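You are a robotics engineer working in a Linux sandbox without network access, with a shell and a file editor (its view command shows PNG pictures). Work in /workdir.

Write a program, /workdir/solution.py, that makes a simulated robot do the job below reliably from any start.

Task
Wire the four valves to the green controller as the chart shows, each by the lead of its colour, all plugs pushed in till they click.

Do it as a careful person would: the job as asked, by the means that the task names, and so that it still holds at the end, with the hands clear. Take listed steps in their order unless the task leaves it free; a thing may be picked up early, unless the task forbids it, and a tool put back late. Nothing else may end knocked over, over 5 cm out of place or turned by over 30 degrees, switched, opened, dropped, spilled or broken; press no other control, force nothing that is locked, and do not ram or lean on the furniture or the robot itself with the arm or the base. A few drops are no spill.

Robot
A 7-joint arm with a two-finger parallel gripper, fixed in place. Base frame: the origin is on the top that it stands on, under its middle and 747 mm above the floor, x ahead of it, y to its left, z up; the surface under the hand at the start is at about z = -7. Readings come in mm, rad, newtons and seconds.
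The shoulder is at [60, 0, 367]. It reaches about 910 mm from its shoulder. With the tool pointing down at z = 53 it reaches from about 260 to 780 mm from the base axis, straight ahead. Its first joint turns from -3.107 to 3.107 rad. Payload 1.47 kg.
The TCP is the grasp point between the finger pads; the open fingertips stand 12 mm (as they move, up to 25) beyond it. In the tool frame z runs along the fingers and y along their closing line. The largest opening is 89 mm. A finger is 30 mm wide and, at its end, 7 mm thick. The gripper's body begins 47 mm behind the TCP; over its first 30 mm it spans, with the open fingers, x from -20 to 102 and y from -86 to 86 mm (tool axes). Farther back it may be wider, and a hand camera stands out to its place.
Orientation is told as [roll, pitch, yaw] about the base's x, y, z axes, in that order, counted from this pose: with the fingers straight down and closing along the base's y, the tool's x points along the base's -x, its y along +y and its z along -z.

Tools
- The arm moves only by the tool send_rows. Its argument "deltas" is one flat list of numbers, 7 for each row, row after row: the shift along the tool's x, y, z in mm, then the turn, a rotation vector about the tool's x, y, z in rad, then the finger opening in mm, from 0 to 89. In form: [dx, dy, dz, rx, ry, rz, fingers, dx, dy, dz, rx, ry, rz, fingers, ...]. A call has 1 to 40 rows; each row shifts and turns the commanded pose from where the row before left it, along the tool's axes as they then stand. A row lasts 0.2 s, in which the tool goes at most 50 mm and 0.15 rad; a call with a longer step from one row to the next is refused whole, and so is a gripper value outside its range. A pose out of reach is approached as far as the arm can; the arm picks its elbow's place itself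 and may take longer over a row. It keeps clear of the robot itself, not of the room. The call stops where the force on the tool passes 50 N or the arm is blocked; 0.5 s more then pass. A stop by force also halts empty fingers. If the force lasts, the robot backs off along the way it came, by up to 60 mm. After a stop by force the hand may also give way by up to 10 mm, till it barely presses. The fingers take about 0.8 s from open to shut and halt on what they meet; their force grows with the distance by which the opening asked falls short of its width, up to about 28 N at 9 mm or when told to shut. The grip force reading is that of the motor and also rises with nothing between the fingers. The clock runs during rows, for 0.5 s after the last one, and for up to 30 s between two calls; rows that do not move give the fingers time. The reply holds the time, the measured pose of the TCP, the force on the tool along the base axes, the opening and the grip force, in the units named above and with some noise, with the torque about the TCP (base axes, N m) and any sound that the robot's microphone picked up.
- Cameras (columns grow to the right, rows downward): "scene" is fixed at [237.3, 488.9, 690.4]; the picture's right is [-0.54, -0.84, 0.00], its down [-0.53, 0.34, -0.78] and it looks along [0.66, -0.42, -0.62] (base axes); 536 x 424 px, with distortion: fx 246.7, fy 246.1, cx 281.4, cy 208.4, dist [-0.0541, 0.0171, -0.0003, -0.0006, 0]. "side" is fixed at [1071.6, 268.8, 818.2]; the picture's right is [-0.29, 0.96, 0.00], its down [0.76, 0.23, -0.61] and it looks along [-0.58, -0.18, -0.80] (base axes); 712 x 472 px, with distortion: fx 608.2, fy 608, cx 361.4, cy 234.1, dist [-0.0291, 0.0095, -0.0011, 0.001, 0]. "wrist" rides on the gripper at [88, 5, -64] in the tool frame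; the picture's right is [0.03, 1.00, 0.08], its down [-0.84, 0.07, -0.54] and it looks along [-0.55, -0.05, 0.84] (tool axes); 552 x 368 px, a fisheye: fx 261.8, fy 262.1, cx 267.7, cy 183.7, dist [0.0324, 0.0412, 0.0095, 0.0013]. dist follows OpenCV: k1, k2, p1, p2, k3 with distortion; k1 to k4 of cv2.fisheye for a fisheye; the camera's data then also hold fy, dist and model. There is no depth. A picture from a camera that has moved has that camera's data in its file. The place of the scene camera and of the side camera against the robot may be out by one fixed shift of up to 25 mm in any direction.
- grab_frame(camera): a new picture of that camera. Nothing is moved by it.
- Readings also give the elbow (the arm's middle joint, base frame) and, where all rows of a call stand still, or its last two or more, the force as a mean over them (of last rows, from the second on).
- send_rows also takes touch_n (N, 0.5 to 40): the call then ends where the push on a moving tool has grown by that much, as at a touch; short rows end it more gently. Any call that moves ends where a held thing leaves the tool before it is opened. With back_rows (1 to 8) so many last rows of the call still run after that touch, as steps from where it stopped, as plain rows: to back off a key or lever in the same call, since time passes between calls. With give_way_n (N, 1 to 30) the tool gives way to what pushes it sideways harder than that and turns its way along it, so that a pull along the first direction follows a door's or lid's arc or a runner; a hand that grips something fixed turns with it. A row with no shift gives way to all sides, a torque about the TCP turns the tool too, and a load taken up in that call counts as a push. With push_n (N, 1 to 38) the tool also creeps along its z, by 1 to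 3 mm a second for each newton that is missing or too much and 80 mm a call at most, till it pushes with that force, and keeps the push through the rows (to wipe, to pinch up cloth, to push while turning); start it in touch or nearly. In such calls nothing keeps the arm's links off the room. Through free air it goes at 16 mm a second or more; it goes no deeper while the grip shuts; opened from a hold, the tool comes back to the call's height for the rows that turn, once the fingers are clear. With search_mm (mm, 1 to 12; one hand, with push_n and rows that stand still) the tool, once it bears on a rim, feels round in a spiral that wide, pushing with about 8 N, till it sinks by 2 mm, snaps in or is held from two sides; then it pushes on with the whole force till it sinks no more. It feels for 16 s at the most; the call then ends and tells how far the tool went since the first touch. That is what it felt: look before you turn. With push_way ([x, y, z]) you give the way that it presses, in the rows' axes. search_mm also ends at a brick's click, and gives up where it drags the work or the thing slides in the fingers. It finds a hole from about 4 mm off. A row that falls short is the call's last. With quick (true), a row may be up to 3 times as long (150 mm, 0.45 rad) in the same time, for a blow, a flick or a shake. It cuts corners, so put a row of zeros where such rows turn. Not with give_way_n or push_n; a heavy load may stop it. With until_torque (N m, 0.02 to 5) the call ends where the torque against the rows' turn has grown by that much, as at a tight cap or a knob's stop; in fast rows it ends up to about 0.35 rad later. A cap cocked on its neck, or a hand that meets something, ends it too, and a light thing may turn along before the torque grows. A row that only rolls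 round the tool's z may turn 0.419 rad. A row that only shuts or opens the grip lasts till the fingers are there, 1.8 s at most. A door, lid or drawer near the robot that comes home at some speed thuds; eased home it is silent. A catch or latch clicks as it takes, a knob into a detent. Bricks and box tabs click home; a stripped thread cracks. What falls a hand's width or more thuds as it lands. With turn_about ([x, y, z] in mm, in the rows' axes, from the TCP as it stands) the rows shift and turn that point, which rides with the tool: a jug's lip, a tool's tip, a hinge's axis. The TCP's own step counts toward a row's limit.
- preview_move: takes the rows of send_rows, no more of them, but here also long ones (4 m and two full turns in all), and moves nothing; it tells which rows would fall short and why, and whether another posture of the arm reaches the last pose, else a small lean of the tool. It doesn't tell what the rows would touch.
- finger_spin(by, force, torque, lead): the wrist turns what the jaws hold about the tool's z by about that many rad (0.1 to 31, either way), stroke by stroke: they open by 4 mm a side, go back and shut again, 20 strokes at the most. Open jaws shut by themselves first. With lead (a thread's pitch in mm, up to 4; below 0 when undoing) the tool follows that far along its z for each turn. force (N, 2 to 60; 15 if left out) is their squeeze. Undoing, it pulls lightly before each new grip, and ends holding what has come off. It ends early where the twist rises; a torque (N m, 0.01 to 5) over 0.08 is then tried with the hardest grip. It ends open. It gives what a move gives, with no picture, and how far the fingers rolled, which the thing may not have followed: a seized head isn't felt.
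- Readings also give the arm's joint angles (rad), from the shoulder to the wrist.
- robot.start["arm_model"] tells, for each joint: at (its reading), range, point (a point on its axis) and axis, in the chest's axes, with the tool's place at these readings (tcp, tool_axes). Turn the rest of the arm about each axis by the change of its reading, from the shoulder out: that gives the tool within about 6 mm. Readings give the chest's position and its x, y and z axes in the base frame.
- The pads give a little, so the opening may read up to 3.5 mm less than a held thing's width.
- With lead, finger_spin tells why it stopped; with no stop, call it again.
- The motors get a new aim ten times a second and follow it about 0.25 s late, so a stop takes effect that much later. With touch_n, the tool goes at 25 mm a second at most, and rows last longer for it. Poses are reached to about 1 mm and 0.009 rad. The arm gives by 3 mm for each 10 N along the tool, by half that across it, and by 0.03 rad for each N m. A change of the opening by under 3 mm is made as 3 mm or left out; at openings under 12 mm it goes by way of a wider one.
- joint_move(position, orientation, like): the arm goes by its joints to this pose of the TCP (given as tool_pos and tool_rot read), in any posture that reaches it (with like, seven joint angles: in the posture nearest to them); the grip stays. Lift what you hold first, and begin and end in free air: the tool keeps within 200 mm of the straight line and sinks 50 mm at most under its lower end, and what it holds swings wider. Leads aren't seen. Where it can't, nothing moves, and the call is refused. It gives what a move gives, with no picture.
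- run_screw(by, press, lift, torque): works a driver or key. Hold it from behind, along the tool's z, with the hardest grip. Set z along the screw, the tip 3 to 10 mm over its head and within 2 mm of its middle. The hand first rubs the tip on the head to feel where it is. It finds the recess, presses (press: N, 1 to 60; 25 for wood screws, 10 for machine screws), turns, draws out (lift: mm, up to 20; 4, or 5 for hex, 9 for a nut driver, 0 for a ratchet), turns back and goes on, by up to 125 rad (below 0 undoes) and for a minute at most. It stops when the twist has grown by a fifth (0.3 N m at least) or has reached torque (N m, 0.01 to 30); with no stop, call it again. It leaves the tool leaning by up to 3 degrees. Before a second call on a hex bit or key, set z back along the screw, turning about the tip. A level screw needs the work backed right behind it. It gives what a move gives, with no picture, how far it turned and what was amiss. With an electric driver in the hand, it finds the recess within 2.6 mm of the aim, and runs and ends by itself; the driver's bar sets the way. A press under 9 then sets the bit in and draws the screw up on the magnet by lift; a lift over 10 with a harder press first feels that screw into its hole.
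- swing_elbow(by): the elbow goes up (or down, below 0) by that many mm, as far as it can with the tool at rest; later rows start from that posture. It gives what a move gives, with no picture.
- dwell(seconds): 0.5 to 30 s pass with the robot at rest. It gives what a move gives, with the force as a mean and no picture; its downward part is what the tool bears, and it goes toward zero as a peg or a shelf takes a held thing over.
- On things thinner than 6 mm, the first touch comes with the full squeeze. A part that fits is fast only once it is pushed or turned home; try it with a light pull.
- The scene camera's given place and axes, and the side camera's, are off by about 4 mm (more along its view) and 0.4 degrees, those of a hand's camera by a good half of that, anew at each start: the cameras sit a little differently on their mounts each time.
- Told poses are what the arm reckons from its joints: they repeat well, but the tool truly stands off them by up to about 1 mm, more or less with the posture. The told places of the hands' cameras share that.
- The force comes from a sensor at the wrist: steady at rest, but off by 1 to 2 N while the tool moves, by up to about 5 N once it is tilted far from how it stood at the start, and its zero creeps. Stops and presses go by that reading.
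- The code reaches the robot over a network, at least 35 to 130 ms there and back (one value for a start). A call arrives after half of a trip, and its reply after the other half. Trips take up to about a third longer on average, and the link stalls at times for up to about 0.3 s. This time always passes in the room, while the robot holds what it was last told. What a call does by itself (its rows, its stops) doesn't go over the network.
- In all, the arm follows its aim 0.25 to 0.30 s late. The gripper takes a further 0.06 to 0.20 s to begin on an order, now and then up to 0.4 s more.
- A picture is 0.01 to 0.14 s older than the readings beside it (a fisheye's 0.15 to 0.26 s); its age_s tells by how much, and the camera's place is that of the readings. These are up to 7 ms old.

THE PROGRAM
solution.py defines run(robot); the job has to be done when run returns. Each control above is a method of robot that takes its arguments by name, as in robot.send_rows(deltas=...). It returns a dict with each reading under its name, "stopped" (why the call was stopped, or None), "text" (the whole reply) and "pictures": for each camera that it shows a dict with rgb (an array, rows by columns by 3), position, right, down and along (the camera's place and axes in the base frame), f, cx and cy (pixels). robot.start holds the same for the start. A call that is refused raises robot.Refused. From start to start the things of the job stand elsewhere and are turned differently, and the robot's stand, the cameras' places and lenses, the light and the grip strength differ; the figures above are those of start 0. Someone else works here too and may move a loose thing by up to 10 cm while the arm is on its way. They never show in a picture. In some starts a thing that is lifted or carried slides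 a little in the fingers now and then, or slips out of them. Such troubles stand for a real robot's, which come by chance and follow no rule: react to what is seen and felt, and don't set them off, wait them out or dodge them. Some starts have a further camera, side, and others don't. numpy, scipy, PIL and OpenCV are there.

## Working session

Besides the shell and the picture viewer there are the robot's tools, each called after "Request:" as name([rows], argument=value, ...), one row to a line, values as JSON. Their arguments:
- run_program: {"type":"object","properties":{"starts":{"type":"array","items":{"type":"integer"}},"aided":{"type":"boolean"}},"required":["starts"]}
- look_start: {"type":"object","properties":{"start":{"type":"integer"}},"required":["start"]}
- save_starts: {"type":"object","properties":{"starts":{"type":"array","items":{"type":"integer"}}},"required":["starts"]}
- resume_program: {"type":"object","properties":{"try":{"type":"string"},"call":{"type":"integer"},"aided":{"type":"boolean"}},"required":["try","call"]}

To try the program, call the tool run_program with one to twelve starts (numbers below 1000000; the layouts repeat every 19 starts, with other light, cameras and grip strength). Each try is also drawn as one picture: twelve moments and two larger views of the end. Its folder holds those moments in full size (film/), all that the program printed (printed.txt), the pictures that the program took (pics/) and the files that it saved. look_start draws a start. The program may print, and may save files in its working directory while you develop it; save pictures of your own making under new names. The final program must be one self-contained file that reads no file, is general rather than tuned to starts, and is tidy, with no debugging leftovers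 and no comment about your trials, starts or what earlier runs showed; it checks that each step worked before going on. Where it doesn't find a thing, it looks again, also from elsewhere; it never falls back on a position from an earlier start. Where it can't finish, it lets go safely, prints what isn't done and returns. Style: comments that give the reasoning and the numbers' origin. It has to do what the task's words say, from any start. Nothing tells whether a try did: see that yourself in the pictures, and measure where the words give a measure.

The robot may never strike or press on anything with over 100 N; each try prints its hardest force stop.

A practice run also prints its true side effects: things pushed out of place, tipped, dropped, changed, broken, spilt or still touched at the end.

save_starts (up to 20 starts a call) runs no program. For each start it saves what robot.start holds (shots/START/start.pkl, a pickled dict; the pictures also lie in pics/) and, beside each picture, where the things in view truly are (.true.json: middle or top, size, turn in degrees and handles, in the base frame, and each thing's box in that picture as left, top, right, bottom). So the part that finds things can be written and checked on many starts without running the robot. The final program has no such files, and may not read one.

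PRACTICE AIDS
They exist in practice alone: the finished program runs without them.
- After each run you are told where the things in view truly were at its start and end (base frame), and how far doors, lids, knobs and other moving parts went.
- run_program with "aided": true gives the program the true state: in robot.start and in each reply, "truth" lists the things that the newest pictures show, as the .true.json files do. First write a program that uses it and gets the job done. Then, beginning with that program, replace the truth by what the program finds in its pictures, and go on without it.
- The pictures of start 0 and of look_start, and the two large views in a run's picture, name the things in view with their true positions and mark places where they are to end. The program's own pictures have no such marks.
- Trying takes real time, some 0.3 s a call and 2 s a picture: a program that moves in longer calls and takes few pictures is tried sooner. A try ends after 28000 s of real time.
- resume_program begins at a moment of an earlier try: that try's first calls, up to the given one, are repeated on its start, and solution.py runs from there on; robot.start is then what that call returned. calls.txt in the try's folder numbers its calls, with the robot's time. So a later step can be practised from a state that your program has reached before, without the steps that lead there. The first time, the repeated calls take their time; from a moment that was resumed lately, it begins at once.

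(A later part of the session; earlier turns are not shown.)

```bash
cd /workdir && sed -n 1,400p src/h_job.py
```

```text
# --------------------------------------------------------------------- job

SNAG = 5.0            # a carried lead pulls with under 1 N, and the reading strays by about 2
GRIP_HOLDS = 28.0     # at more, a plug slides between the pads
HARDEST_PUSH = 42.0   # push fits take up to about 35 N
RELEASED = 21.0       # an opening that frees a plug and still keeps off its neighbours
# Where to feel for a socket, ahead and aside.  The pads centre a plug sideways, but it may tip between them.
PROBES = ((0, 0), (-3, 0), (3, 0), (-6, 0), (6, 0), (-1.5, 2.6), (-1.5, -2.6), (1.5, -2.6), (1.5, 2.6))
MOST_ROUNDS = 60      # of looking and acting; eight are the least
PATIENCE = 16         # rounds without a click, after which the job is given up


def backed_off(seat, by=60.0):
    """Drawn back along the fingers, till a seated plug's cord is out from between them."""
    return seat.shifted(-by * seat.axes[:, 2])


class Job:
    def __init__(self, robot):
        self.arm = Arm(robot)
        self.board = self.chart = self.wiring = None
        self.clicked = set()    # sockets whose plug has clicked and has been seen there since
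        self.way_back = []      # poses that lead to where the held thing was taken
        self.way_out = []       # and those that lead up from there
        self.stalled = 0        # rounds since the last click
        self.misses = dict.fromkeys(COLOURS, 0)   # grasps of its plug since that was last laid out

    # ---- looking

    def over_board(self, along, outward, up, turn, lean):
        return Pose(self.board.point(along, outward, up), self.board.heading + deg(turn), deg(lean))

    def look_from(self, *where):
        self.arm.feel(self.over_board(*where))   # a view from short of there serves as well
        return self.arm.look()

    def untwist(self, pose):
        """Elbow up and wrist straight: from there the hand can turn furthest both ways."""
        self.arm.swing(pose, [0.0, 0.0, 0.0, 2.0, 0.0, 1.2, -np.pi / 2])

    def measure_board(self):
        arm = self.arm
        arm.go(arm.pose.shifted((400 - arm.place[2]) * UP))
        for place in ([480.0, 120, 380], [480.0, 220, 380], [540.0, 40, 380], [420.0, 160, 320]):
            self.untwist(Pose(np.array(place), np.pi / 2, deg(8)))
            rough = find_socket_pattern(arm.look())
            if rough is None:
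                continue
            self.board = Board(rough)
            # The hand turns and leans widely, which sets the camera's own error apart from the sockets' places.
            views = [self.look_from(*where) for where in (
                (190, -55, 140, 0, 15), (0, -55, 140, 0, 15), (-160, -40, 140, 0, 12), (-150, 0, 160, 20, -25),
                (120, 0, 160, 20, -25), (160, -20, 160, 70, 20), (-40, 0, 160, -70, 5))]
            try:
                sockets, arm.mount_error = fit_sockets(views, rough)
            except Trouble as trouble:
                print(trouble)
                continue
            self.board = Board(sockets)
            return views
        raise Trouble("the valve board was not found")

    def chart_views(self):
        """Views that show the chart, one after the other."""
        for along, outward in ((30, -150), (130, -170), (-70, -170), (30, -60)):
            view = self.look_from(along, outward, 250, 0, -50)
            chart = find_chart(view, self.board.origin[2])
            if chart:
                self.chart = chart
                yield view
        raise Trouble("the chart could not be read")

    def read_chart(self, board_views):
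        for view in self.chart_views():
            try:
                return read_wiring(self.chart, view, self.board, board_views)
            except Trouble as trouble:
                print(trouble)

    def survey(self):
        self.arm.opening = OPEN
        start = self.over_board(80, -150, 250, 0, 0)
        self.arm.go(start)
        self.untwist(start)
        views = [self.look_from(along, outward, 250, 0, 25)
                 for along, outward in ((-110, -150), (-170, -300), (220, -300), (130, -150))]
        if not self.chart.still_there(views):
            next(self.chart_views())
        self.arm.go(start)
        scene = Scene(views, self.board, self.chart)
        if any(len(scene.loose[colour]) < len(self.open_sockets(colour)) for colour in COLOURS):
            # A finger or a cord hides a plug.  With the hand turned towards either end they hide other places.
            views += [self.look_from(along, outward, 250, turn, 35) for along, outward, turn in (
                (-30, -200, 70), (-110, -290, 70), (170, -290, -70), (70, -200, -70))]
            self.arm.go(start)
            self.untwist(start)
            scene = Scene(views, self.board, self.chart)
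        return scene

    def filled_sockets(self):
        """The sockets in which the right plug is seen to stand.  No cord hangs before them on the labels' side."""
        self.arm.go(self.over_board(0, -60, 250, 0, 0))
        views = [self.look_from(along, 20, 210, 20, -30) for along in (-210, -140, -20, 110)]
        self.arm.go(self.over_board(0, -100, 280, 0, 0))
        body = np.outer([5.0, 12.0, 19.0], UP)[None]
        return {index for colour, sockets in self.wiring.items() for index in sockets
                if sum(view.sample(self.board.sockets[index] + body, view.colours[colour]).min() > PLUG_COLOUR
                       for view in views) >= 2}

    # ---- taking hold and letting go

    def reaches(self, grasp, *then):
        return self.arm.can_go(replace(self.arm.pose, heading=grasp.heading), *grasp.way_out[::-1], grasp.pose, *then)

    def approach(self, grasp):
        """Come down with shut fingers, so that no loop of cord gets between them, and look."""
        _, hover, gate = grasp.way_out
        self.arm.opening = 0.0
        # Turned first, while the elbow is still ahead of the shoulder; else the first joint winds up to its limit.
        self.arm.go(replace(self.arm.pose, heading=gate.heading), gate)
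        self.arm.go(hover, step=15)
        return self.arm.look()

    def close_on(self, grasp, depth):
        """Feel down to the table, come off it again, and shut.  Tells how much higher than thought the table was."""
        arm = self.arm
        self.way_out = grasp.way_out
        arm.go(grasp.way_out[0], touch=SNAG)
        arm.fingers(grasp.opening)
        touched = not arm.feel(grasp.pose.shifted(5 * UP), grasp.pose.shifted(-3 * UP), touch=4, step=2)
        higher = arm.place[2] - grasp.pose.place[2] if touched else 0.0
        if higher > depth:
            raise Trouble("a finger landed on something")
        arm.nudge(0.8 * UP)
        self.way_back = [arm.pose.shifted(3 * UP)]
        arm.fingers(0)
        return higher

    def carry(self, *poses):
        for pose in poses:
            self.arm.go(pose, touch=SNAG)
            self.way_back.insert(0, pose)

    def let_go(self):
        """Lay down what is still held where it was taken, and lift the hand clear."""
        arm = self.arm
        if self.way_back and arm.width > 1:
            arm.feel(*self.way_back, touch=2 * SNAG)
        arm.fingers(max(arm.opening, arm.width + 6, 16))
        if self.way_out and np.linalg.norm((arm.place - self.way_out[0].place) * FLAT) < 10:
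            arm.feel(*(pose for pose in self.way_out[:2] if pose.place[2] > arm.place[2]), touch=SNAG)
        self.way_back, self.way_out = [], []
        if arm.place[2] < 170:
            above = arm.pose.shifted(30 * UP)
            arm.feel(above, Pose(within_reach(arm.place, 200), above.heading, 0.0), touch=2 * SNAG)

    def take_plug(self, scene, plug, grasp):
        """Take the plug, and tell how it sits in the tool frame."""
        arm = self.arm
        view = self.approach(grasp)
        outline = outline_at(view, plug.colour, plug.middle)
        if outline is None:
            raise Trouble(f"the {plug.colour} plug is no longer where it was seen")
        middle = view.at_height(view.pixel(view.origin + outline.ray), plug.middle[2])
        across = unit(np.cross(outline.ray, outline.way) * FLAT)
        way = unit(plug.way - (plug.way @ across) * across)
        if np.linalg.norm(middle - plug.middle) > 8 or way @ plug.way < 0.96:
            raise Trouble(f"the {plug.colour} plug has moved")
        higher = self.close_on(scene.plug_grasp(Plug(plug.colour, middle, way), grasp.lean, grasp.opening, grasp.side),
                               scene.radius - 2.5)
        if abs(arm.width - 2 * scene.radius) > 1.5:
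            raise Trouble(f"the fingers closed to {arm.width:.1f} mm, which is not just a plug")
        middle = middle + (higher if abs(higher) < 2 else 0) * UP   # any more is a cord under a finger
        return Plug(plug.colour, (middle - arm.place) @ arm.axes * [1, 0, 1], unit(way @ arm.axes * [1, 0, 1]))

    def look_at_held(self, held):
        """The held plug, moved along itself to where the camera sees it."""
        arm, scale = self.arm, self.board.scale
        view = arm.look()
        face = face_ahead(view, Plug(held.colour, arm.place + arm.axes @ held.middle, arm.axes @ held.way),
                          PLUG_WIDTH * scale / 2)
        if face is None or abs(face - PLUG_LENGTH * scale / 2) > 7 or arm.width < PLUG_WIDTH * scale - 2:
            raise Trouble(f"the {held.colour} plug has slipped in the fingers")
        return replace(held, middle=held.middle + (face - PLUG_LENGTH * scale / 2) * held.way)

    # ---- moving a plug to a better place

    def lay_ways(self, scene, colour, holds, choosy):
        """Grasps on the cord, each with a way that lifts the plug, swings it over a free place and draws it out there."""
        tether = next((self.board.sockets[i] + 50 * UP for i in self.wiring[colour] if i in self.clicked), None)
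        places = []
        for place, way, length in holds:
            for grasp in scene.cord_grasps(colour, place, way, choosy):
                places = places or scene.free_places(colour, place + length * way, way, tether)[:12]
                for plug in places:
                    turn = untwisted(heading_of(plug.way)) - untwisted(heading_of(way))
                    drop = Grasp(plug.middle - length * plug.way, grasp.heading + turn, grasp.lean / 2, grasp.opening)
                    hanging = min(length, 160)   # lifted any higher, the cord would swing its other plug round
                    lift = (20 + 0.7 * hanging) * UP
                    poses = [grasp.pose.shifted(np.maximum(lift - (place[2] - scene.table) * UP, 0)),
                             drop.pose.shifted(lift + 0.5 * hanging * plug.way), drop.pose]
                    taut = tether is not None and any(np.linalg.norm(pose.place - tether) > LEAD_LENGTH - 90 - length
                                                      for pose in poses[1:])
                    if not taut and scene.has_room(drop) and all(scene.clearance(pose, CORD_WIDTH) > 4
                                                                 for pose in steps_through(poses, 20.0, 0.2)):
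                        yield place, grasp, poses, drop
                        break

    def lay_out(self, scene, colour, holds, choosy):
        arm = self.arm
        for place, grasp, poses, drop in self.lay_ways(scene, colour, holds, choosy):
            if self.reaches(grasp, *poses):
                break
        else:
            return False
        view = self.approach(grasp)
        steps = np.arange(-4.0, 5)
        if view.sample(grid(place, EAST, NORTH, steps, steps), view.colours[colour]).max() < PLUG_COLOUR:
            raise Trouble(f"the {colour} cord is no longer where it was seen")
        self.close_on(grasp, CORD_WIDTH - 1.5)
        if not 1 < arm.width < 1.4 * CORD_WIDTH:
            raise Trouble(f"the fingers closed to {arm.width:.1f} mm, which is not one cord")
        self.carry(*poses[:2], drop.pose.shifted(20 * UP))
        arm.feel(drop.pose, touch=3)   # a plug that hangs close to the fingers meets the table before them
        self.way_back, self.way_out = [], drop.way_out
        self.let_go()
        return True

    # ---- plugging in

    def way_to_socket(self, held, grasp, index):
        """The pose in which the held plug's face rests on the socket, and the way to above it."""
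        arm, board = self.arm, self.board
        socket, gate = board.sockets[index], grasp.way_out[2]
        face = held.middle + held.way * PLUG_LENGTH * board.scale / 2
        stage = within_reach(socket - 120 * board.outward, 225)   # the loops of finished leads stand up to 130 high
        # A wrist that has rolled over to lean far out has to roll back as it rights itself; one that has not, must not.
        early = deg([35, 0] if arm.joints[4] > 1.5 else [0, 35])
        for turn, first in itertools.product(deg([0, 20, 35, 50, -20]), early):
            seat = Pose(socket, board.heading + turn, -np.arctan2(held.way[0], held.way[2]))
            seat = seat.shifted(-seat.axes @ face)
            way = [Pose(gate.place - 40 * UP, gate.heading + first, grasp.lean / 3), Pose(stage, seat.heading, 0.0),
                   seat.shifted(30 * UP)]
            if arm.can_go(*way, seat.shifted(-10 * UP), backed_off(seat, 70)):
                return seat, way
        raise Trouble("no way to the socket was found")

    def press(self, goal, gripped):
        """Push straight down, step by step, and ease off again.  Tells where the plug is: home, part way or on the rim."""
        arm = self.arm
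        rest, clicks, bearing = arm.force, arm.clicks, arm.place[2]
        outcome = "part way"

        def centring():
            """Under load the arm strays sideways.  A gripped plug tells that as a force, 1 N for each 0.15 mm."""
            return (0.15 * (arm.force - rest) if gripped else 0.8 * (goal - arm.place)) * FLAT

        for _ in range(30):
            load, off = arm.force[2] - rest[2], arm.place - goal
            bearing = arm.place[2] if load < 4 else bearing
            if arm.clicks > clicks:
                arm.nudge(-1.5 * UP)   # the click comes just before the bottom
                outcome = "home"
            elif gripped and load > 10 and bearing - arm.place[2] < 0.7:
                outcome = "on the rim"   # in a socket it would have sunk by 1 to 3 mm
            elif not gripped and load > HARDEST_PUSH and off[2] < 0.8:
                outcome = "home"   # it had clicked unheard: before its click a plug stands 2 to 3 mm higher
            if outcome != "part way" or load > (GRIP_HOLDS if gripped else HARDEST_PUSH) or off[2] < -2:
                break
            arm.nudge(centring() - 1.5 * UP)
        for _ in range(5):
            if arm.force[2] - rest[2] > 4:
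                arm.nudge(centring() + 0.35 * (arm.force[2] - rest[2]) * UP)
        return outcome

    def insert(self, seat):
        """Push the held plug in; True if it clicks.  The socket takes a pin that is up to 2 mm off, else feel around."""
        arm = self.arm
        ahead, aside = level(seat.heading), seat.axes[:, 1]
        for a, b in PROBES:
            goal = seat.shifted(a * ahead + b * aside)
            above = goal.shifted((PIN_LENGTH + 6) * UP)
            arm.go(above, touch=SNAG)
            arm.feel(goal.shifted((PIN_LENGTH + 1) * UP), touch=2, step=2)
            outcome = self.press(goal.place, gripped=True)
            if outcome != "on the rim":
                return outcome == "home"
            arm.go(above, step=5)
        raise Trouble("the pin does not go into the socket")

    def press_by_shoulder(self, index, heading):
        """With the fingertips on the plug's back, either side of its cord, the push does not hang on friction."""
        arm = self.arm
        goal = Pose(self.board.sockets[index] + (PLUG_LENGTH * self.board.scale + FINGER_REACH) * UP, heading, 0.0)
        arm.go(goal.shifted((PIN_LENGTH + 2) * UP), touch=SNAG)
        arm.fingers(CORD_WIDTH + 2)
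        outcome = self.press(goal.place, gripped=False)
        arm.nudge(2 * UP)
        arm.fingers(RELEASED)
        return outcome == "home"

    def finish_plug(self, index, seat, home):
        """Let go of a plug that stands in its socket, press it home if it is not, and draw the hand away."""
        arm = self.arm
        self.way_back = []
        arm.fingers(RELEASED)
        if home or any(self.press_by_shoulder(index, seat.heading) for _ in range(2)):
            self.clicked.add(index)
        arm.go(backed_off(seat), touch=SNAG)
        arm.go(Pose(within_reach(arm.place, 240), seat.heading, 0.0), step=15)
        if index not in self.clicked:
            raise Trouble("the plug did not click")

    def plug_in(self, scene, plug, grasp, index):
        held = self.take_plug(scene, plug, grasp)
        self.carry(*grasp.way_out[:2])
        held = self.look_at_held(held)
        seat, way = self.way_to_socket(held, grasp, index)
        self.carry(*way)
        seat = seat.shifted(seat.axes @ (held.middle - self.look_at_held(held).middle))   # it may have slid on the way
        self.finish_plug(index, seat, self.insert(seat))

    def press_again(self, index):
        """Go back to a plug that stands in its socket but has not clicked."""
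        seat = Pose(self.board.sockets[index] + PLUG_LENGTH * UP, self.board.heading + deg(20), deg(-33))
        seat = seat.shifted(-FINGER_REACH * seat.axes[:, 2])
        self.arm.opening = RELEASED
        self.arm.go(Pose(within_reach(backed_off(seat).place, 240), seat.heading, 0.0))
        self.arm.go(backed_off(seat), seat, touch=SNAG)
        self.finish_plug(index, seat, False)

    # ---- the whole job

    def open_sockets(self, colour):
        return [index for index in self.wiring[colour] if index not in self.clicked]

    def pairs(self, scene, colour):
        """The lead's loose plugs, each with its socket; first the one that drags the other least."""
        board, sockets = self.board, self.open_sockets(colour)
        plugs = sorted(scene.loose[colour][:len(sockets)], key=lambda plug: plug.middle @ board.along)
        if len(plugs) < 2:
            return [(plug, min(sockets, key=lambda i: np.linalg.norm(board.sockets[i] - plug.middle))) for plug in plugs]
        spans = [np.linalg.norm(board.sockets[i] - other.middle) for i, other in zip(sockets, plugs[::-1])]
        return [(plugs[i], sockets[i]) for i in np.argsort(spans)]

    def work_on(self, scene, colour):
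        """Plug in one end of this lead, or lay it where that can be done.  False if it can't be taken anywhere."""
        pairs = self.pairs(scene, colour)
        lost = len(pairs) < len(self.open_sockets(colour))
        standing = self.filled_sockets().intersection(self.open_sockets(colour)) if lost else None
        if standing:
            self.press_again(min(standing))
            return True
        for choosy in (True, False) if self.stalled < 2 else (False,):
            for plug, index in pairs[:1] if choosy else pairs:
                # After two grasps that came to nothing, the plug is laid anew.
                grasps = scene.plug_grasps(plug, choosy) if self.misses[colour] < 2 else []
                for grasp in filter(self.reaches, grasps):
                    self.misses[colour] += 1
                    self.plug_in(scene, plug, grasp, index)
                    self.misses[colour] = 0
                    return True
                self.misses[colour] = 0
                if self.lay_out(scene, colour, scene.holds_behind(plug), choosy):
                    return True
        ends = scene.loose[colour] + [Plug(colour, self.board.sockets[i] + PLUG_LENGTH / 2 * UP, -UP)
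                                      for i in self.wiring[colour] if i in self.clicked]
        return lost and any(self.lay_out(scene, colour, scene.holds_beyond(end), False) for end in ends)

    def do(self):
        self.wiring = self.read_chart(self.measure_board())
        order = []
        for _ in range(MOST_ROUNDS):
            before = len(self.clicked)
            try:
                scene = self.survey()
                # Finished leads loop out over the table, so the plugs that lie nearest to the board go first.
                order = order or sorted(COLOURS, key=lambda colour: min(
                    (self.board.distance(plug.middle) for plug in scene.loose[colour]), default=np.inf))
                # A lead that gives trouble for four rounds waits for the next, which may be in its way.
                for colour in np.roll(list(filter(self.open_sockets, order)), -(self.stalled // 4)).tolist():
                    if self.work_on(scene, colour):
                        break
                    print(f"The {colour} lead can't be taken as it lies.")
            except Trouble as trouble:
                print(f"Looking again: {trouble}.")
                self.let_go()
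            self.stalled = 0 if len(self.clicked) > before else self.stalled + 1
            if len(self.clicked) == len(self.board.sockets):
                self.clicked &= self.filled_sockets()
            if len(self.clicked) == len(self.board.sockets) or self.stalled == PATIENCE:
                return

    def report(self):
        left = [colour for colour in COLOURS if self.wiring is None or self.open_sockets(colour)]
        print(f"Not done: these leads are not plugged in at both ends: {', '.join(left)}." if left else
              "Done: all eight plugs have clicked and are seen in their sockets.")


def run(robot):
```

```bash
cd /workdir && sed -n 400,410p src/h_job.py; cat src/c_board.py src/d_colour.py src/e_chart.py
```

```text
def run(robot):
    job = Job(robot)
    try:
        job.do()
    except (Trouble, robot.Refused) as trouble:
        print(f"Stopping: {trouble}.")
        job.let_go()
    job.report()
# ------------------------------------------------------------------- board

# The sockets as measured in wrist pictures: along the row, towards the labels, above the
# table.  The outer four are on the valves, the inner four on the controller.  This is only
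# the pattern that is searched for; each socket is then measured by itself.
SOCKET_PATTERN = np.array([[-231, -4.6, 81.5], [-148, -4.6, 81.5], [-50, 0, 57.6], [-16.7, 0, 57.6],
                           [16.7, 0, 57.6], [50, 0, 57.6], [148, -4.6, 81.5], [231, -4.6, 81.5]])
VALVES, STATIONS = [0, 1, 6, 7], [2, 3, 4, 5]
EAST, NORTH = level(0.0), level(np.pi / 2)


def hole_contrast(grey, mm):
    """How much darker each pixel is than the darkest part of a ring 7 mm around it (holes are 6 mm wide)."""
    radius = round(7 / mm)
    ring = cv2.circle(np.zeros((2 * radius + 1,) * 2, np.uint8), (radius, radius), radius, 1)
    smooth = cv2.GaussianBlur(grey, (0, 0), 1 / mm)
    return cv2.erode(smooth, ring) - smooth


def find_socket_pattern(view):
    """Rough places of the eight sockets from one picture, or None.  The table is near z = 0."""
    top = SOCKET_PATTERN[0, 2]
    points = grid(top * UP, EAST, NORTH, np.arange(50.0, 950), np.arange(-450.0, 450))
    contrast = hole_contrast(view.sample(points).mean(2), 1.0)
    peaks = (contrast == cv2.dilate(contrast, np.ones((9, 9)))) & (contrast > 8)
    holes = points[peaks][np.argsort(-contrast[peaks])[:250]]
    if len(holes) < 7:
        return None
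    tree = cKDTree(view.pixel(holes))
    best, best_miss = None, 14.0   # pixels over all eight, of which one hidden socket takes 5
    for first, last in itertools.permutations(holes, 2):
        scale = np.linalg.norm(last - first) / np.ptp(SOCKET_PATTERN[:, 0])
        if not 0.85 < scale < 1.15:
            continue
        along = unit(last - first)
        frame = np.array([along, np.cross(UP, along), UP])
        sockets = first + scale * (SOCKET_PATTERN - SOCKET_PATTERN[0]) @ frame
        miss = np.minimum(tree.query(view.pixel(sockets))[0], 5.0).sum()
        # The controller's top is pale on the labels' side of the row and dark green on the other.
        pale, dark = (view.sample(sockets[None, STATIONS] + side * 22 * frame[1]).mean() for side in (0.5, -1))
        if miss < best_miss and pale > dark:
            best, best_miss = sockets, miss
    return best


def find_hole(view, near, reach):
    """The pixel of the middle of a socket's hole within `reach` of a point, or None."""
    steps = np.arange(-reach - 8, reach + 8.1, 0.5)
    points = grid(near, EAST, NORTH, steps, steps)
    if not view.shows(near, 15):
        return None
    grey = view.sample(points).mean(2)
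    contrast = hole_contrast(grey, 0.5) * (np.linalg.norm(points - near, axis=2) < reach)
    depth = contrast.max()
    if depth < 12:   # grey levels; the grain stays under this
        return None
    middle = points[np.unravel_index(contrast.argmax(), contrast.shape)]
    for _ in range(3):
        radius = np.linalg.norm(points - middle, axis=2)
        around = np.median(grey[(radius > 5.5) & (radius < 7.5)])
        weight = np.clip(around - grey - 0.3 * depth, 1e-6, 0.4 * depth) * (radius < 5.5)
        middle = np.tensordot(weight, points) / weight.sum()
    return view.pixel(middle)


def fit_sockets(views, rough):
    """The sockets and the camera's mounting error that agree best with all views."""
    sockets, error = rough, np.zeros(6)
    told_within = np.r_[[2.5] * 3, [0.004] * 3]   # stated accuracy of the hand camera's pose

    def misses(values):
        for view in views:
            view.remount(values[24:])
        seen = [(view.pixel(values[3 * i:3 * i + 3]) - pixel) / 0.5 for view, i, pixel in sightings]
        return np.r_[np.ravel(seen), values[24:] / told_within]

    for reach in (13.0, 6.0, 3.0):   # the first stays under half the distance of two stations
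        sightings = [(view, i, find_hole(view.remount(error), socket, reach))
                     for view in views for i, socket in enumerate(sockets)]
        sightings = [s for s in sightings if s[2] is not None]
        if np.bincount([i for _, i, _ in sightings], minlength=8).min() < 2:
            raise Trouble("a socket was not seen from two sides")
        fit = least_squares(misses, np.r_[sockets.ravel(), error], loss="soft_l1", f_scale=2.0,
                            x_scale=np.r_[np.ones(24), told_within])
        sockets, error = fit.x[:24].reshape(8, 3), fit.x[24:]
    if np.median(np.abs(misses(fit.x))) > 1.5:
        raise Trouble("the views of the sockets disagree")
    return sockets, error


class Board:
    """The valve board.  Its own axes run along the row, towards the labels, and up from the table."""

    # Boxes round the plate, the pipe, the controller and the two pairs of valves, as measured in wrist pictures.
    PARTS = np.array([[(-282, -85, 0), (282, 51, 8)], [(-300, -78, 0), (300, -46, 44)], [(-72, -35, 0), (72, 39, 58)],
                      [(-261, -46, 0), (-118, 26, 82)], [(118, -46, 0), (261, 26, 82)]])

    def __init__(self, sockets):
        self.sockets = sockets
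        self.along = unit((sockets[7] - sockets[0]) * [1, 1, 0])
        self.outward = np.cross(UP, self.along)
        self.frame = np.array([self.along, self.outward, UP])
        self.heading = heading_of(self.outward)
        self.scale = np.linalg.norm(sockets[7] - sockets[0]) / np.ptp(SOCKET_PATTERN[:, 0])
        self.origin = (sockets - self.scale * SOCKET_PATTERN @ self.frame).mean(0)

    def point(self, along, outward, up):
        return self.origin + np.array([along, outward, up]) @ self.frame

    def local(self, points):
        return (points - self.origin) @ self.frame.T

    def distance(self, points):
        return box_distance(self.local(points), self.scale * self.PARTS)


# ----------------------------------------------------------------- colours

# Hue in degrees of each lead once the picture's cast is taken out, and how far it may stray.
HUES = {"red": (0, 22), "yellow": (47, 18), "green": (138, 35), "blue": (222, 25)}
CORD_COLOUR, PLUG_COLOUR = 0.14, 0.3   # least saturations: a thin cord is paled by the blur


def balanced(rgb):
    """The picture with the table's grey as (1, 1, 1): the table fills most of its brighter half."""
    grey = rgb.mean(2)
    return rgb / np.median(rgb[grey >= np.median(grey)], axis=0).astype(np.float32)


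def colour_strengths(rgb):
    """For each lead colour, the saturation of the pixels that have its hue; and the brightness of all."""
    hue, saturation, value = cv2.split(cv2.cvtColor(cv2.GaussianBlur(balanced(rgb), (0, 0), 0.6), cv2.COLOR_RGB2HSV))
    # Saturation is the same in light and shade, but near black it is mere grain.
    strength = saturation * np.minimum(value / 0.3, 1)
    return {colour: strength * (np.abs((hue - middle + 180) % 360 - 180) < spread)
            for colour, (middle, spread) in HUES.items()}, value


def blobs(mask, least):
    """The pixels (column, row) of each connected part of a mask that has at least so many."""
    count, labels, stats, _ = cv2.connectedComponentsWithStats(mask.astype(np.uint8))
    return [np.argwhere(labels == i)[:, ::-1] for i in range(1, count) if stats[i, cv2.CC_STAT_AREA] >= least]


# ------------------------------------------------------------------- chart

class Chart:
    """The wiring chart.  Its proportions were measured in wrist pictures, for a width of 400 mm."""

    HALF_WIDTH, FACE, DEPTH, SLOPE = 200.0, 293.0, 186.0, deg(60)
    ROWS = (37.5, 86.3, 135.0, 183.7)   # the coloured bars, up the face from its foot
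    BAR = (-119.3, 61.5)                # their ends, to the reader's right of the middle
    NUMBER, NAME = (-163.0, -123.0), (67.0, 179.0)   # the boxes at their ends, centred 9 mm higher

    def __init__(self, x, y, heading, scale, table):
        self.foot = np.array([x, y, table])
        self.scale = scale
        self.front = level(heading)
        self.right = np.cross(UP, self.front)
        self.rise = UP * np.sin(self.SLOPE) - self.front * np.cos(self.SLOPE)
        self.colours = ()

    def face(self, rights, rises):
        return grid(self.foot, self.right * self.scale, self.rise * self.scale,
                    np.asarray(rights, float), np.asarray(rises, float))

    def distance(self, points):
        """A lower bound of the distance from the wedge that the chart and its prop fill."""
        off = points - self.foot
        return np.max([off @ np.cross(self.right, self.rise),
                       np.abs(off @ self.right) - self.HALF_WIDTH * self.scale,
                       -off @ self.front - self.DEPTH * self.scale,
                       off[..., 2] - self.FACE * self.rise[2] * self.scale], axis=0)

    def still_there(self, views):
        """Whether the lowest bar shows from end to end where it was."""
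        bar = self.face(np.linspace(self.BAR[0] + 15, self.BAR[1] - 15, 10), self.ROWS[0] + np.arange(-4, 5, 2))
        return np.max([view.sample(bar, view.colours[self.colours[0]]) for view in views], axis=(0, 1)).min() > PLUG_COLOUR

    def blank_out(self, view):
        """Take the chart's colours out of a view, so that they do not pass for leads."""
        face = view.pixel(self.face(np.linspace(-180, 100, 12), np.linspace(15, self.FACE, 12))).astype(np.int32)
        rim = np.vstack([face[0], face[:, -1], face[-1, ::-1], face[::-1, 0]])
        for strength in view.colours.values():
            cv2.fillPoly(strength, [rim], 0)


def find_chart(view, table):
    """The chart, from the ends of its four coloured bars in one picture, or None."""
    candidates = []
    for colour, strength in view.colours.items():
        bars = []
        for pixels in sorted(blobs(strength * view.brightness > 0.27, 60), key=len)[-4:]:
            middle = pixels.mean(0)
            way = np.linalg.svd(pixels - middle, full_matrices=False)[2][0]
            run = (pixels - middle) @ way
            ends = middle + np.outer([run.min(), run.max()], way)
            rays = view.ray(ends)
            bars.append((rays[:, 2].sum(), colour, ends if np.cross(*rays)[2] < 0 else ends[::-1]))
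        candidates.append(bars)

    def misses(values, ends):
        return (view.pixel(Chart(*values, table).face(Chart.BAR, Chart.ROWS)) - ends).ravel()

    guesses = []
    for bars in itertools.product(*candidates):
        _, colours, ends = zip(*sorted(bars, key=lambda bar: bar[0]))   # the lowest first
        left, right = view.at_height(ends[0], table + Chart.ROWS[0] * np.sin(Chart.SLOPE))
        heading = heading_of(right - left) - np.pi / 2
        foot = left - Chart(0, 0, heading, 1, table).face(Chart.BAR, Chart.ROWS)[0, 0]
        values = [foot[0], foot[1], heading, 1.0]
        guesses.append((np.abs(misses(values, np.array(ends))).mean(), values, colours, np.array(ends)))
    for _, values, colours, ends in sorted(guesses, key=lambda guess: guess[0])[:3]:
        fit = least_squares(misses, values, args=(ends,), x_scale=[100, 100, 1, 1], loss="soft_l1")
        if np.percentile(np.abs(fit.fun), 80) < 3 and 0.8 < fit.x[3] < 1.25:
            chart = Chart(*fit.x, table)
            chart.colours = colours
            return chart
    return None


def lettering(patch):
    """The dark print in a grey patch, cut to its box and brought to a common size, or None."""
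    paper = cv2.morphologyEx(patch, cv2.MORPH_CLOSE, np.ones((21, 21)))   # wider than any stroke
    ink = paper - patch
    parts = [part for part in blobs(ink > 0.45 * np.percentile(ink, 97), 40)
             if part.min() > 0 and np.all(part.max(0) < np.array(patch.shape[::-1]) - 1) and np.ptp(part[:, 1]) > 10]
    if not parts:
        return None
    (left, top), (right, bottom) = np.vstack(parts).min(0), np.vstack(parts).max(0)
    ink = cv2.resize(ink[top:bottom + 1, left:right + 1], (64, 20), interpolation=cv2.INTER_AREA)
    ink = cv2.GaussianBlur(ink, (0, 0), 0.8).ravel()
    return unit(ink - ink.mean())


def pair_up(printed, labelled):
    """For each lettering on the chart, the index of the label (seen in several views) that is most like it."""
    likeness = np.array([[max([a @ b for b in seen if a is not None and b is not None], default=0.0)
                          for seen in labelled] for a in printed])
    rows, labels = linear_sum_assignment(-likeness)
    # The same text correlates at over 0.9, different ones at under 0.7.  Three sure pairs settle the fourth.
    if np.sort(likeness[rows, labels])[1] < 0.8:
        raise Trouble("the chart's print does not match the labels")
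    return labels


def read_wiring(chart, chart_view, board, board_views):
    """For each colour, the two sockets (their indices) that its row of the chart names."""
    def on_chart(span, sign):
        return [lettering(sign * chart_view.sample(chart.face(np.arange(*span, 0.5),
                                                              row + np.arange(27.5, -10, -0.5))).mean(2))
                for row in chart.ROWS]

    def on_board(index, half_width, outward, height):
        points = grid(board.point(*(SOCKET_PATTERN[index] * [1, 0, 0] + height * UP) * board.scale),
                      -board.along * board.scale, board.outward * board.scale,
                      np.arange(-half_width, half_width, 0.4), np.arange(*outward, 0.4))
        return [lettering(view.sample(points).mean(2)) for view in board_views if view.shows(points).all()]

    # Names lie on the plate in front of the valves, numbers on the controller in front of its sockets.
    valves = pair_up(on_chart(chart.NAME, 1), [on_board(i, 33, (28, 49), 8) for i in VALVES])
    stations = pair_up(on_chart(chart.NUMBER, -1), [on_board(i, 14, (12, 40), 58) for i in STATIONS])
    return {colour: sorted([VALVES[valve], STATIONS[station]])
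            for colour, valve, station in zip(chart.colours, valves, stations)}
```

```bash
cd /workdir && cat src/f_plugs.py src/g_plan.py
```

```text
# ------------------------------------------------------------------- plugs

# A plug as measured in close wrist pictures, for a board of scale 1: its coloured body, the pin
# in front of that and the black boot behind it.
PLUG_LENGTH, PLUG_WIDTH, PIN_LENGTH, BOOT_LENGTH = 24.0, 13.6, 9.0, 9.0
CORD_WIDTH, LEAD_LENGTH = 4.0, 570.0   # from the middle of one plug to that of the other


@dataclass
class Plug:
    colour: str
    middle: np.ndarray   # of the coloured body
    way: np.ndarray      # from the cord to the pin


@dataclass
class Outline:
    """What one view shows of a plug: the ray to its middle, and its long way and size as angles."""
    view: View
    ray: np.ndarray
    way: np.ndarray
    length: float
    width: float


def disc(radius):
    return cv2.getStructuringElement(cv2.MORPH_ELLIPSE, (2 * round(radius) + 1,) * 2)


def outline_at(view, colour, point):
    """The outline of the thick coloured thing that is seen at this point, or None."""
    mm, ray = 0.5, unit(point - view.origin)
    steps = np.arange(-32, 32.1, mm)
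    across = unit(np.cross(view.axes[:, 1], ray))
    points = grid(point, across, np.cross(ray, across), steps, steps)   # square on, so that nothing is skewed
    strength = view.sample(points, view.colours[colour])
    near = np.linalg.norm(points - point, axis=2) < 6
    full = np.percentile(strength[near], 75)
    if full < PLUG_COLOUR:
        return None
    # Closing bridges a gleam or a cord that lies across; opening takes cords away.
    mask = cv2.morphologyEx((strength > 0.4 * full).astype(np.uint8), cv2.MORPH_CLOSE, disc(3 / mm))
    labels = cv2.connectedComponents(cv2.morphologyEx(mask, cv2.MORPH_OPEN, disc(4.5 / mm)))[1]
    if not labels[near].any():
        return None
    body = points[labels == np.bincount(labels[near])[1:].argmax() + 1]
    if not view.shows(body).all() or np.linalg.norm(body - point, axis=1).max() > 31:
        return None
    middle = body.mean(0)
    ways = np.linalg.svd(body - middle, full_matrices=False)[2]
    length, width = np.ptp(body @ ways[:2].T, axis=0) / np.linalg.norm(middle - view.origin)
    return Outline(view, unit(middle - view.origin), ways[0], length, width)


def outlines_in(view, colour, table):
    """The outlines of all things of this colour that are thicker than two cords."""
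    mask = cv2.morphologyEx((view.colours[colour] > PLUG_COLOUR).astype(np.uint8), cv2.MORPH_CLOSE, disc(2))
    depth = cv2.distanceTransform(mask, cv2.DIST_L2, 5)
    found = []
    for pixels in blobs((depth == cv2.dilate(depth, disc(6))) & (depth > 2), 1):
        pixel = pixels[len(pixels) // 2]
        point = view.at_height(pixel, table + PLUG_WIDTH / 2)
        half_width = depth[pixel[1], pixel[0]] * np.linalg.norm(point - view.origin) / view.focal[0]
        if view.ray(pixel)[2] < -0.4 and CORD_WIDTH < half_width < 1.5 * PLUG_WIDTH:
            outline = outline_at(view, colour, point)
            if outline and all(np.linalg.norm(outline.ray - other.ray) > outline.width / 2 for other in found):
                found.append(outline)
    return found


def plug_from(colour, middle, outlines):
    """The plug whose axis lies along all these outlines."""
    # Each outline puts the axis into a plane; a round one tells little.  In doubt the plug lies level.
    planes = [np.cross(o.ray, o.way) * (o.length / o.width - 1) for o in outlines] + [0.15 * UP]
    way = np.linalg.svd(np.array(planes))[2][2]

    def cord_side(sign):
        """The boot is black and the cord goes on behind it; ahead of the pin there is neither."""
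        side = unit(np.cross(way, outlines[0].ray))
        boot = grid(middle, side, sign * way, np.arange(-1.0, 2), PLUG_LENGTH / 2 + np.arange(3.0, BOOT_LENGTH + 1))
        cord = grid(middle, side, sign * way, np.arange(-6.0, 7), PLUG_LENGTH / 2 + BOOT_LENGTH + np.arange(3.0, 12))
        return sum(np.minimum(o.view.sample(cord, o.view.colours[colour]).max(1) / CORD_COLOUR, 1).mean()
                   - 2 * o.view.sample(boot).mean() / np.median(o.view.rgb) for o in outlines)

    return Plug(colour, middle, way if cord_side(-1) > cord_side(1) else -way)


def find_plugs(views, colour, board):
    """All plugs of this colour that at least two of the views agree on, the best seen first."""
    table, width = board.origin[2], PLUG_WIDTH * board.scale
    outlines = [outline for view in views for outline in outlines_in(view, colour, table)]

    def agreeing(point):
        ranges = [np.linalg.norm(point - o.view.origin) for o in outlines]
        return [o for o, far in zip(outlines, ranges)
                if np.linalg.norm(o.view.origin + far * o.ray - point) < 3.5
                and 0.75 < o.width * far / width < 1.6 and o.length * far / width < 2.5]

    plugs = []
    while True:
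        points = [meet([a.view.origin, b.view.origin], [a.ray, b.ray])[0]
                  for a, b in itertools.combinations(outlines, 2) if a.view is not b.view]
        group = max((agreeing(point) for point in points if table < point[2] < table + 160), key=len, default=[])
        if len(group) < 2:
            return plugs
        plugs.append(plug_from(colour, meet([o.view.origin for o in group], [o.ray for o in group])[0], group))
        outlines = [o for o in outlines if all(o is not used for used in group)]


def face_ahead(view, plug, radius):
    """How far ahead of its supposed middle a plug's face is seen, or None.  The face is lit even between the fingers."""
    side = unit(np.cross(plug.way, view.origin - plug.middle))
    ahead = np.arange(-6.0, 30, 0.25)
    top = grid(plug.middle + radius * np.cross(side, plug.way), side, plug.way, np.arange(-4.0, 4.1), ahead)
    strength = ndimage.gaussian_filter1d(np.median(view.sample(top, view.colours[plug.colour]), axis=1), 2)
    fall = strength[:-12] - strength[12:]
    return ahead[fall.argmax() + 6] if fall.max() > PLUG_COLOUR / 2 else None


def trace_cord(views, colour, table):
    """Points on the cord of this colour: along the ray of each of its pixels, where other views see it too."""
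    gaps, ridges = [], []
    for view in views:
        mask = (cv2.morphologyEx(view.colours[colour], cv2.MORPH_TOPHAT, disc(9)) > CORD_COLOUR).astype(np.uint8)
        inside, outside = (cv2.distanceTransform(m, cv2.DIST_L2, 5) for m in (mask, 1 - mask))
        gap = cv2.GaussianBlur(outside - inside, (0, 0), 0.8)   # in pixels, below 0 on the cord
        gaps.append(gap)
        ridges.append(np.argwhere((gap < 0) & (gap < cv2.erode(gap, disc(1)) + 0.15))[:, ::-1])
    heights, found = table + np.arange(2.0, 170, 1.5), [np.empty((0, 3))]
    for view, ridge in zip(views, ridges):
        ridge = ridge[view.ray(ridge)[:, 2] < -0.6]   # at a flatter angle the height is too unsure
        if len(ridge) == 0:
            continue
        points = view.at_height(ridge[:, None], heights)
        seen = np.array([np.where(other.shows(points), np.clip(other.sample(points, gap), -1.5, 2), 1)
                         for other, gap in zip(views, gaps) if other is not view])
        best = (seen.sum(0) + 0.1 * np.sqrt(heights - table)).argmin(1)   # in doubt, the lower place
        rays = np.arange(len(ridge))
        witnesses = (seen[:, rays, best] < 0.3).sum(0) + (heights[best] < table + 10)   # the table counts as one
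        found.append(points[rays, best][witnesses > len(views) / 4])
    points = np.vstack(found)
    return points[cKDTree(points).query_ball_point(points, 5.0, return_length=True) >= 6]


# ---------------------------------------------------------------- planning

SHOULDER = np.array([60.0, 0.0, 0.0])
# Boxes round the robot's foot, its stand and its first link.
STAND = np.array([[(-125, -125, -20), (125, 125, 60)], [(-200, -130, 60), (137, 215, 100)],
                  [(-10, -70, 100), (130, 70, 430)]])
FINGER_REACH, FINGER_HALF, FINGER_THICK = 25.0, 15.0, 7.0   # of nearly shut fingers, from the TCP
WRIST_BACK, WRIST_ASIDE = 247.0, 76.0                       # the wrist's middle, from the arm's model


def hand_balls(pose, opening):
    """Middles and radii of balls that fill the hand and wrist, as measured in pictures of the robot."""
    pad = opening / 2
    side = [(x, pad + 3.5, z, 4) for x in (-11.5, 0, 11.5) for z in (21.5, 12, 0, -12)]
    side += [(x, pad + y, z, r) for x in (-7, 7) for y, z, r in ((8, -5, 6), (11, -21, 9), (26, -36, 10), (38, -46, 12))]
    side += [(0, 32, -64, 22)]
    balls = side + [(x, -y, z, r) for x, y, z, r in side]
    balls += [(0, 0, -62, 22), (0, 0, -100, 42), (0, 0, -140, 42), (0, 0, -190, 48), (-38, 0, -118, 26),
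              (55, 0, -90, 20), (95, 0, -78, 32), (0, 0, -WRIST_BACK, 60)]
    # The arm picks its own posture.  Only while the fingers point away from the robot may the wrist hang low.
    away = pose.axes[:, 2] @ ((pose.place - SHOULDER) * FLAT) > 0
    balls += [(WRIST_ASIDE * np.cos(a), WRIST_ASIDE * np.sin(a), -WRIST_BACK, 50)
              for a in deg(np.arange(-180, 180, 45) if away else np.arange(-90, 91, 45))]
    balls = np.array(balls)
    return pose.place + balls[:, :3] @ pose.axes.T, balls[:, 3]


def within_reach(place, z):
    """The nearest place at this height that the upright hand reaches with ease (its limits are 200 and 720 mm)."""
    out = (place - SHOULDER) * FLAT
    return SHOULDER + unit(out) * np.clip(np.linalg.norm(out), 290, 620) + z * UP


def untwisted(heading):
    """This heading, counted the short way round from the board.  A plug that keeps to that leaves its cord untwisted."""
    return np.pi / 2 + wrap(heading - np.pi / 2)


@dataclass
class Grasp:
    corner: np.ndarray   # where the fingers' lowest edge comes
    heading: float
    lean: float
    opening: float
    side: int = 0        # along the closing line, from where the hand comes and to where it leaves
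    clear: float = 18.0  # the height at which it does so: just over a lying plug

    @property
    def pose(self):
        pose = Pose(self.corner, self.heading, self.lean)
        return pose.shifted(-pose.axes @ [-FINGER_HALF * np.sign(self.lean), 0, FINGER_REACH])

    @property
    def way_out(self):
        """Just clear; aside, so that the camera sees past the fingers; upright above all cords."""
        pose = self.pose
        gate = within_reach(pose.place - 130 * np.sin(self.lean) * level(self.heading), max(pose.place[2] + 60, 190))
        return [pose.shifted(self.clear * UP), pose.shifted(55 * UP + 40 * self.side * pose.axes[:, 1]),
                Pose(gate, self.heading, 0.0)]


class Scene:
    """What one round of views shows of the leads, and the grasps that this allows."""

    def __init__(self, views, board, chart):
        self.views, self.board, self.chart = views, board, chart
        self.table, self.radius = board.origin[2], PLUG_WIDTH * board.scale / 2
        self.loose, self.cords = {}, {}
        for view in views:
            chart.blank_out(view)
        for colour in COLOURS:
            plugs = find_plugs(views, colour, board)
            self.loose[colour] = [self._settled(plug) for plug in plugs if self._lies_free(plug)][:2]
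            cord = trace_cord(views, colour, self.table)
            self.cords[colour] = cord[board.distance(cord) > 4] if colour == "green" else cord   # the board is partly green

    def _lies_free(self, plug):
        return self.board.distance(plug.middle) > 2 and plug.middle[2] < self.table + 50

    def _settled(self, plug):
        """Lit from above, a plug seems about 1.5 mm higher than it is.  One that is hardly raised lies flat."""
        raised = plug.middle[2] - self.table - self.radius
        if raised < 4:
            return Plug(plug.colour, plug.middle - raised * UP, unit(plug.way * FLAT))
        return Plug(plug.colour, plug.middle - 1.5 * UP, plug.way)

    def others(self, colour):
        """Points on the other leads, the flanks of their plugs included."""
        points = [self.cords[other] for other in COLOURS if other != colour]
        points += [grid(plug.middle, plug.way, np.cross(UP, plug.way), np.arange(-18.0, 19, 3),
                        np.arange(-5.0, 6, 2.5)).reshape(-1, 3)
                   for other in COLOURS if other != colour for plug in self.loose[other]]
        return np.vstack(points)

    def clearance(self, pose, opening):
        """The hand's distance from all that is hard."""
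        middles, radii = hand_balls(pose, opening)
        plugs = [(socket - 10, socket + [10, 10, 50]) for socket in self.board.sockets]
        return np.min(np.min([self.board.distance(middles), box_distance(middles, [*STAND, *plugs]),
                              self.chart.distance(middles) - 8], axis=0) - radii)   # the chart is known to 7 mm

    def has_room(self, grasp):
        return (self.clearance(grasp.pose, grasp.opening) > 2 and
                all(self.clearance(pose, PLUG_WIDTH) > 4 for pose in steps_through(grasp.way_out, 20.0, 0.2)))

    def brushes_loop(self, grasp, colour):
        """Whether the hand would meet a finished lead: these stand out from the board in loops, well off the table."""
        points = self.others(colour)
        loops = cKDTree(points[points[:, 2] > self.table + 25])
        balls = (hand_balls(pose, PLUG_WIDTH) for pose in steps_through([grasp.pose, *grasp.way_out], 20.0, 0.2))
        return any(loops.query_ball_point(middles, radii, return_length=True).max() > 5 for middles, radii in balls)

    def jaws_clear(self, grasp, colour):
        """Whether the fingers would neither land on nor close over another lead, or another part of this one."""
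        pose, own = grasp.pose, self.cords[colour]
        own = own[np.abs((own - pose.place) @ pose.axes[:, 1]) > self.radius]
        points = np.vstack([self.others(colour), own]) - pose.place
        local = (points - np.arange(0.0, 19, 6)[:, None, None] * UP) @ pose.axes
        reach = np.array([FINGER_HALF, grasp.opening / 2 + FINGER_THICK, FINGER_REACH]) + CORD_WIDTH / 2
        return (np.all(np.abs(local) < reach, axis=2) & (local[..., 2] > -10)).any(0).sum() < 3

    def usable(self, grasps, colour, choosy):
        for grasp in grasps:
            away = -1 if grasp.pose.axes[:, 1] @ self.board.outward > 0 else 1
            sides = (replace(grasp, side=side) for side in (away, -away) if self.jaws_clear(grasp, colour))
            yield from itertools.islice((g for g in sides if self.has_room(g)
                                         and not (choosy and self.brushes_loop(g, colour))), 1)

    def plug_grasp(self, plug, lean, opening, side=0):
        """The fingers' leading corner stays 2.5 mm behind the plug's face, or it would land on the socket first."""
        slant = np.pi / 2 - lean + np.arcsin(plug.way[2])
        back = 2 * FINGER_HALF * np.sin(slant) + 2.5 - PLUG_LENGTH * self.board.scale / 2
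        return Grasp(plug.middle - back * plug.way - self.radius * UP, untwisted(heading_of(plug.way)), lean, opening, side)

    def plug_grasps(self, plug, choosy):
        """Grasps from which the plug can go straight into a socket.  At over 57 degrees the wrist nears the table."""
        leans = deg([57, 50, 43]) if abs(plug.way[2]) < 0.25 else []
        return self.usable((self.plug_grasp(plug, lean, 2 * self.radius + play) for lean in leans for play in (12, 7)),
                           plug.colour, choosy)

    def follow_cord(self, colour, place, way):
        """Step along a cord: the places on it, each with the way onward and the length up to there."""
        cord, length = self.cords[colour], 0.0
        while length < LEAD_LENGTH:
            far = np.linalg.norm(cord - place, axis=1)
            onward = (far > 10) & (far < 60) & ((cord - place) @ way > 0.4 * far)   # also across a gap
            if not onward.any():
                return
            nearest = cord[onward][far[onward].argmin()]
            further = np.median(cord[onward & (np.linalg.norm(cord - nearest, axis=1) < 9)], axis=0)
            length += np.linalg.norm(further - place)
            place, way = further, unit(further - place)
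            yield place, way, length

    def holds_behind(self, plug):
        """Places on the cord behind a plug, each with the cord's way towards the plug and its length to it."""
        boot = PLUG_LENGTH / 2 + BOOT_LENGTH
        return [(place, -way, boot + length)
                for place, way, length in self.follow_cord(plug.colour, plug.middle - boot * plug.way, -plug.way)
                if FINGER_HALF < length < 280]

    def holds_beyond(self, plug):
        """The same for the lead's other plug, if that is not seen lying free."""
        steps = self.follow_cord(plug.colour, plug.middle - PLUG_LENGTH * plug.way, -plug.way)
        return [(place, way, LEAD_LENGTH - PLUG_LENGTH - length) for place, way, length in steps
                if 160 < length < LEAD_LENGTH - 80][::-1]

    def cord_grasps(self, colour, place, way, choosy):
        """Grasps across the cord, with the camera at either side; the leaning ones reach further."""
        corner = place * FLAT + max(place[2] - 12, self.table) * UP
        hands = deg([(0, 0), (180, 0), (0, 25), (180, -25), (0, 50)]) if abs(way[2]) < 0.8 else []
        # A cord in the air is less well known, and it climbs across the fingers' width.
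        opening, clear = (26.0, 45.0) if place[2] > self.table + 15 else (16.0, 22.0)
        return self.usable((Grasp(corner, untwisted(heading_of(way) + turn), lean, opening, clear=clear)
                            for turn, lean in hands), colour, choosy)

    def free_places(self, colour, near, way, tether):
        """Where a plug could be laid for a good grasp, the best first.  `tether` is its other end, if that is fast."""
        others, rated = cKDTree(self.others(colour) * FLAT), []
        for along, outward in itertools.product([-230, -190, -150, -110, 110, 150, 190, 230, 270], range(-140, -340, -20)):
            plug = Plug(colour, self.board.point(along, outward, self.radius), np.sign(along) * self.board.along)
            grasp = self.plug_grasp(plug, deg(50), 26.0)
            room = self.clearance(grasp.pose, grasp.opening)
            if room > 5 and (tether is None or np.linalg.norm(plug.middle - tether) < 0.75 * LEAD_LENGTH):
                free = others.query(plug.middle * FLAT - np.outer([0, 20, 40], plug.way))[0].min()
                effort = np.linalg.norm(plug.middle - near) + 150 * np.linalg.norm(plug.way - way)
                rated.append((effort + 200 * self.brushes_loop(grasp, colour) - 10 * min(free, 35) - 6 * min(room, 40), plug))
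        return [plug for _, plug in sorted(rated, key=lambda entry: entry[0])]
```

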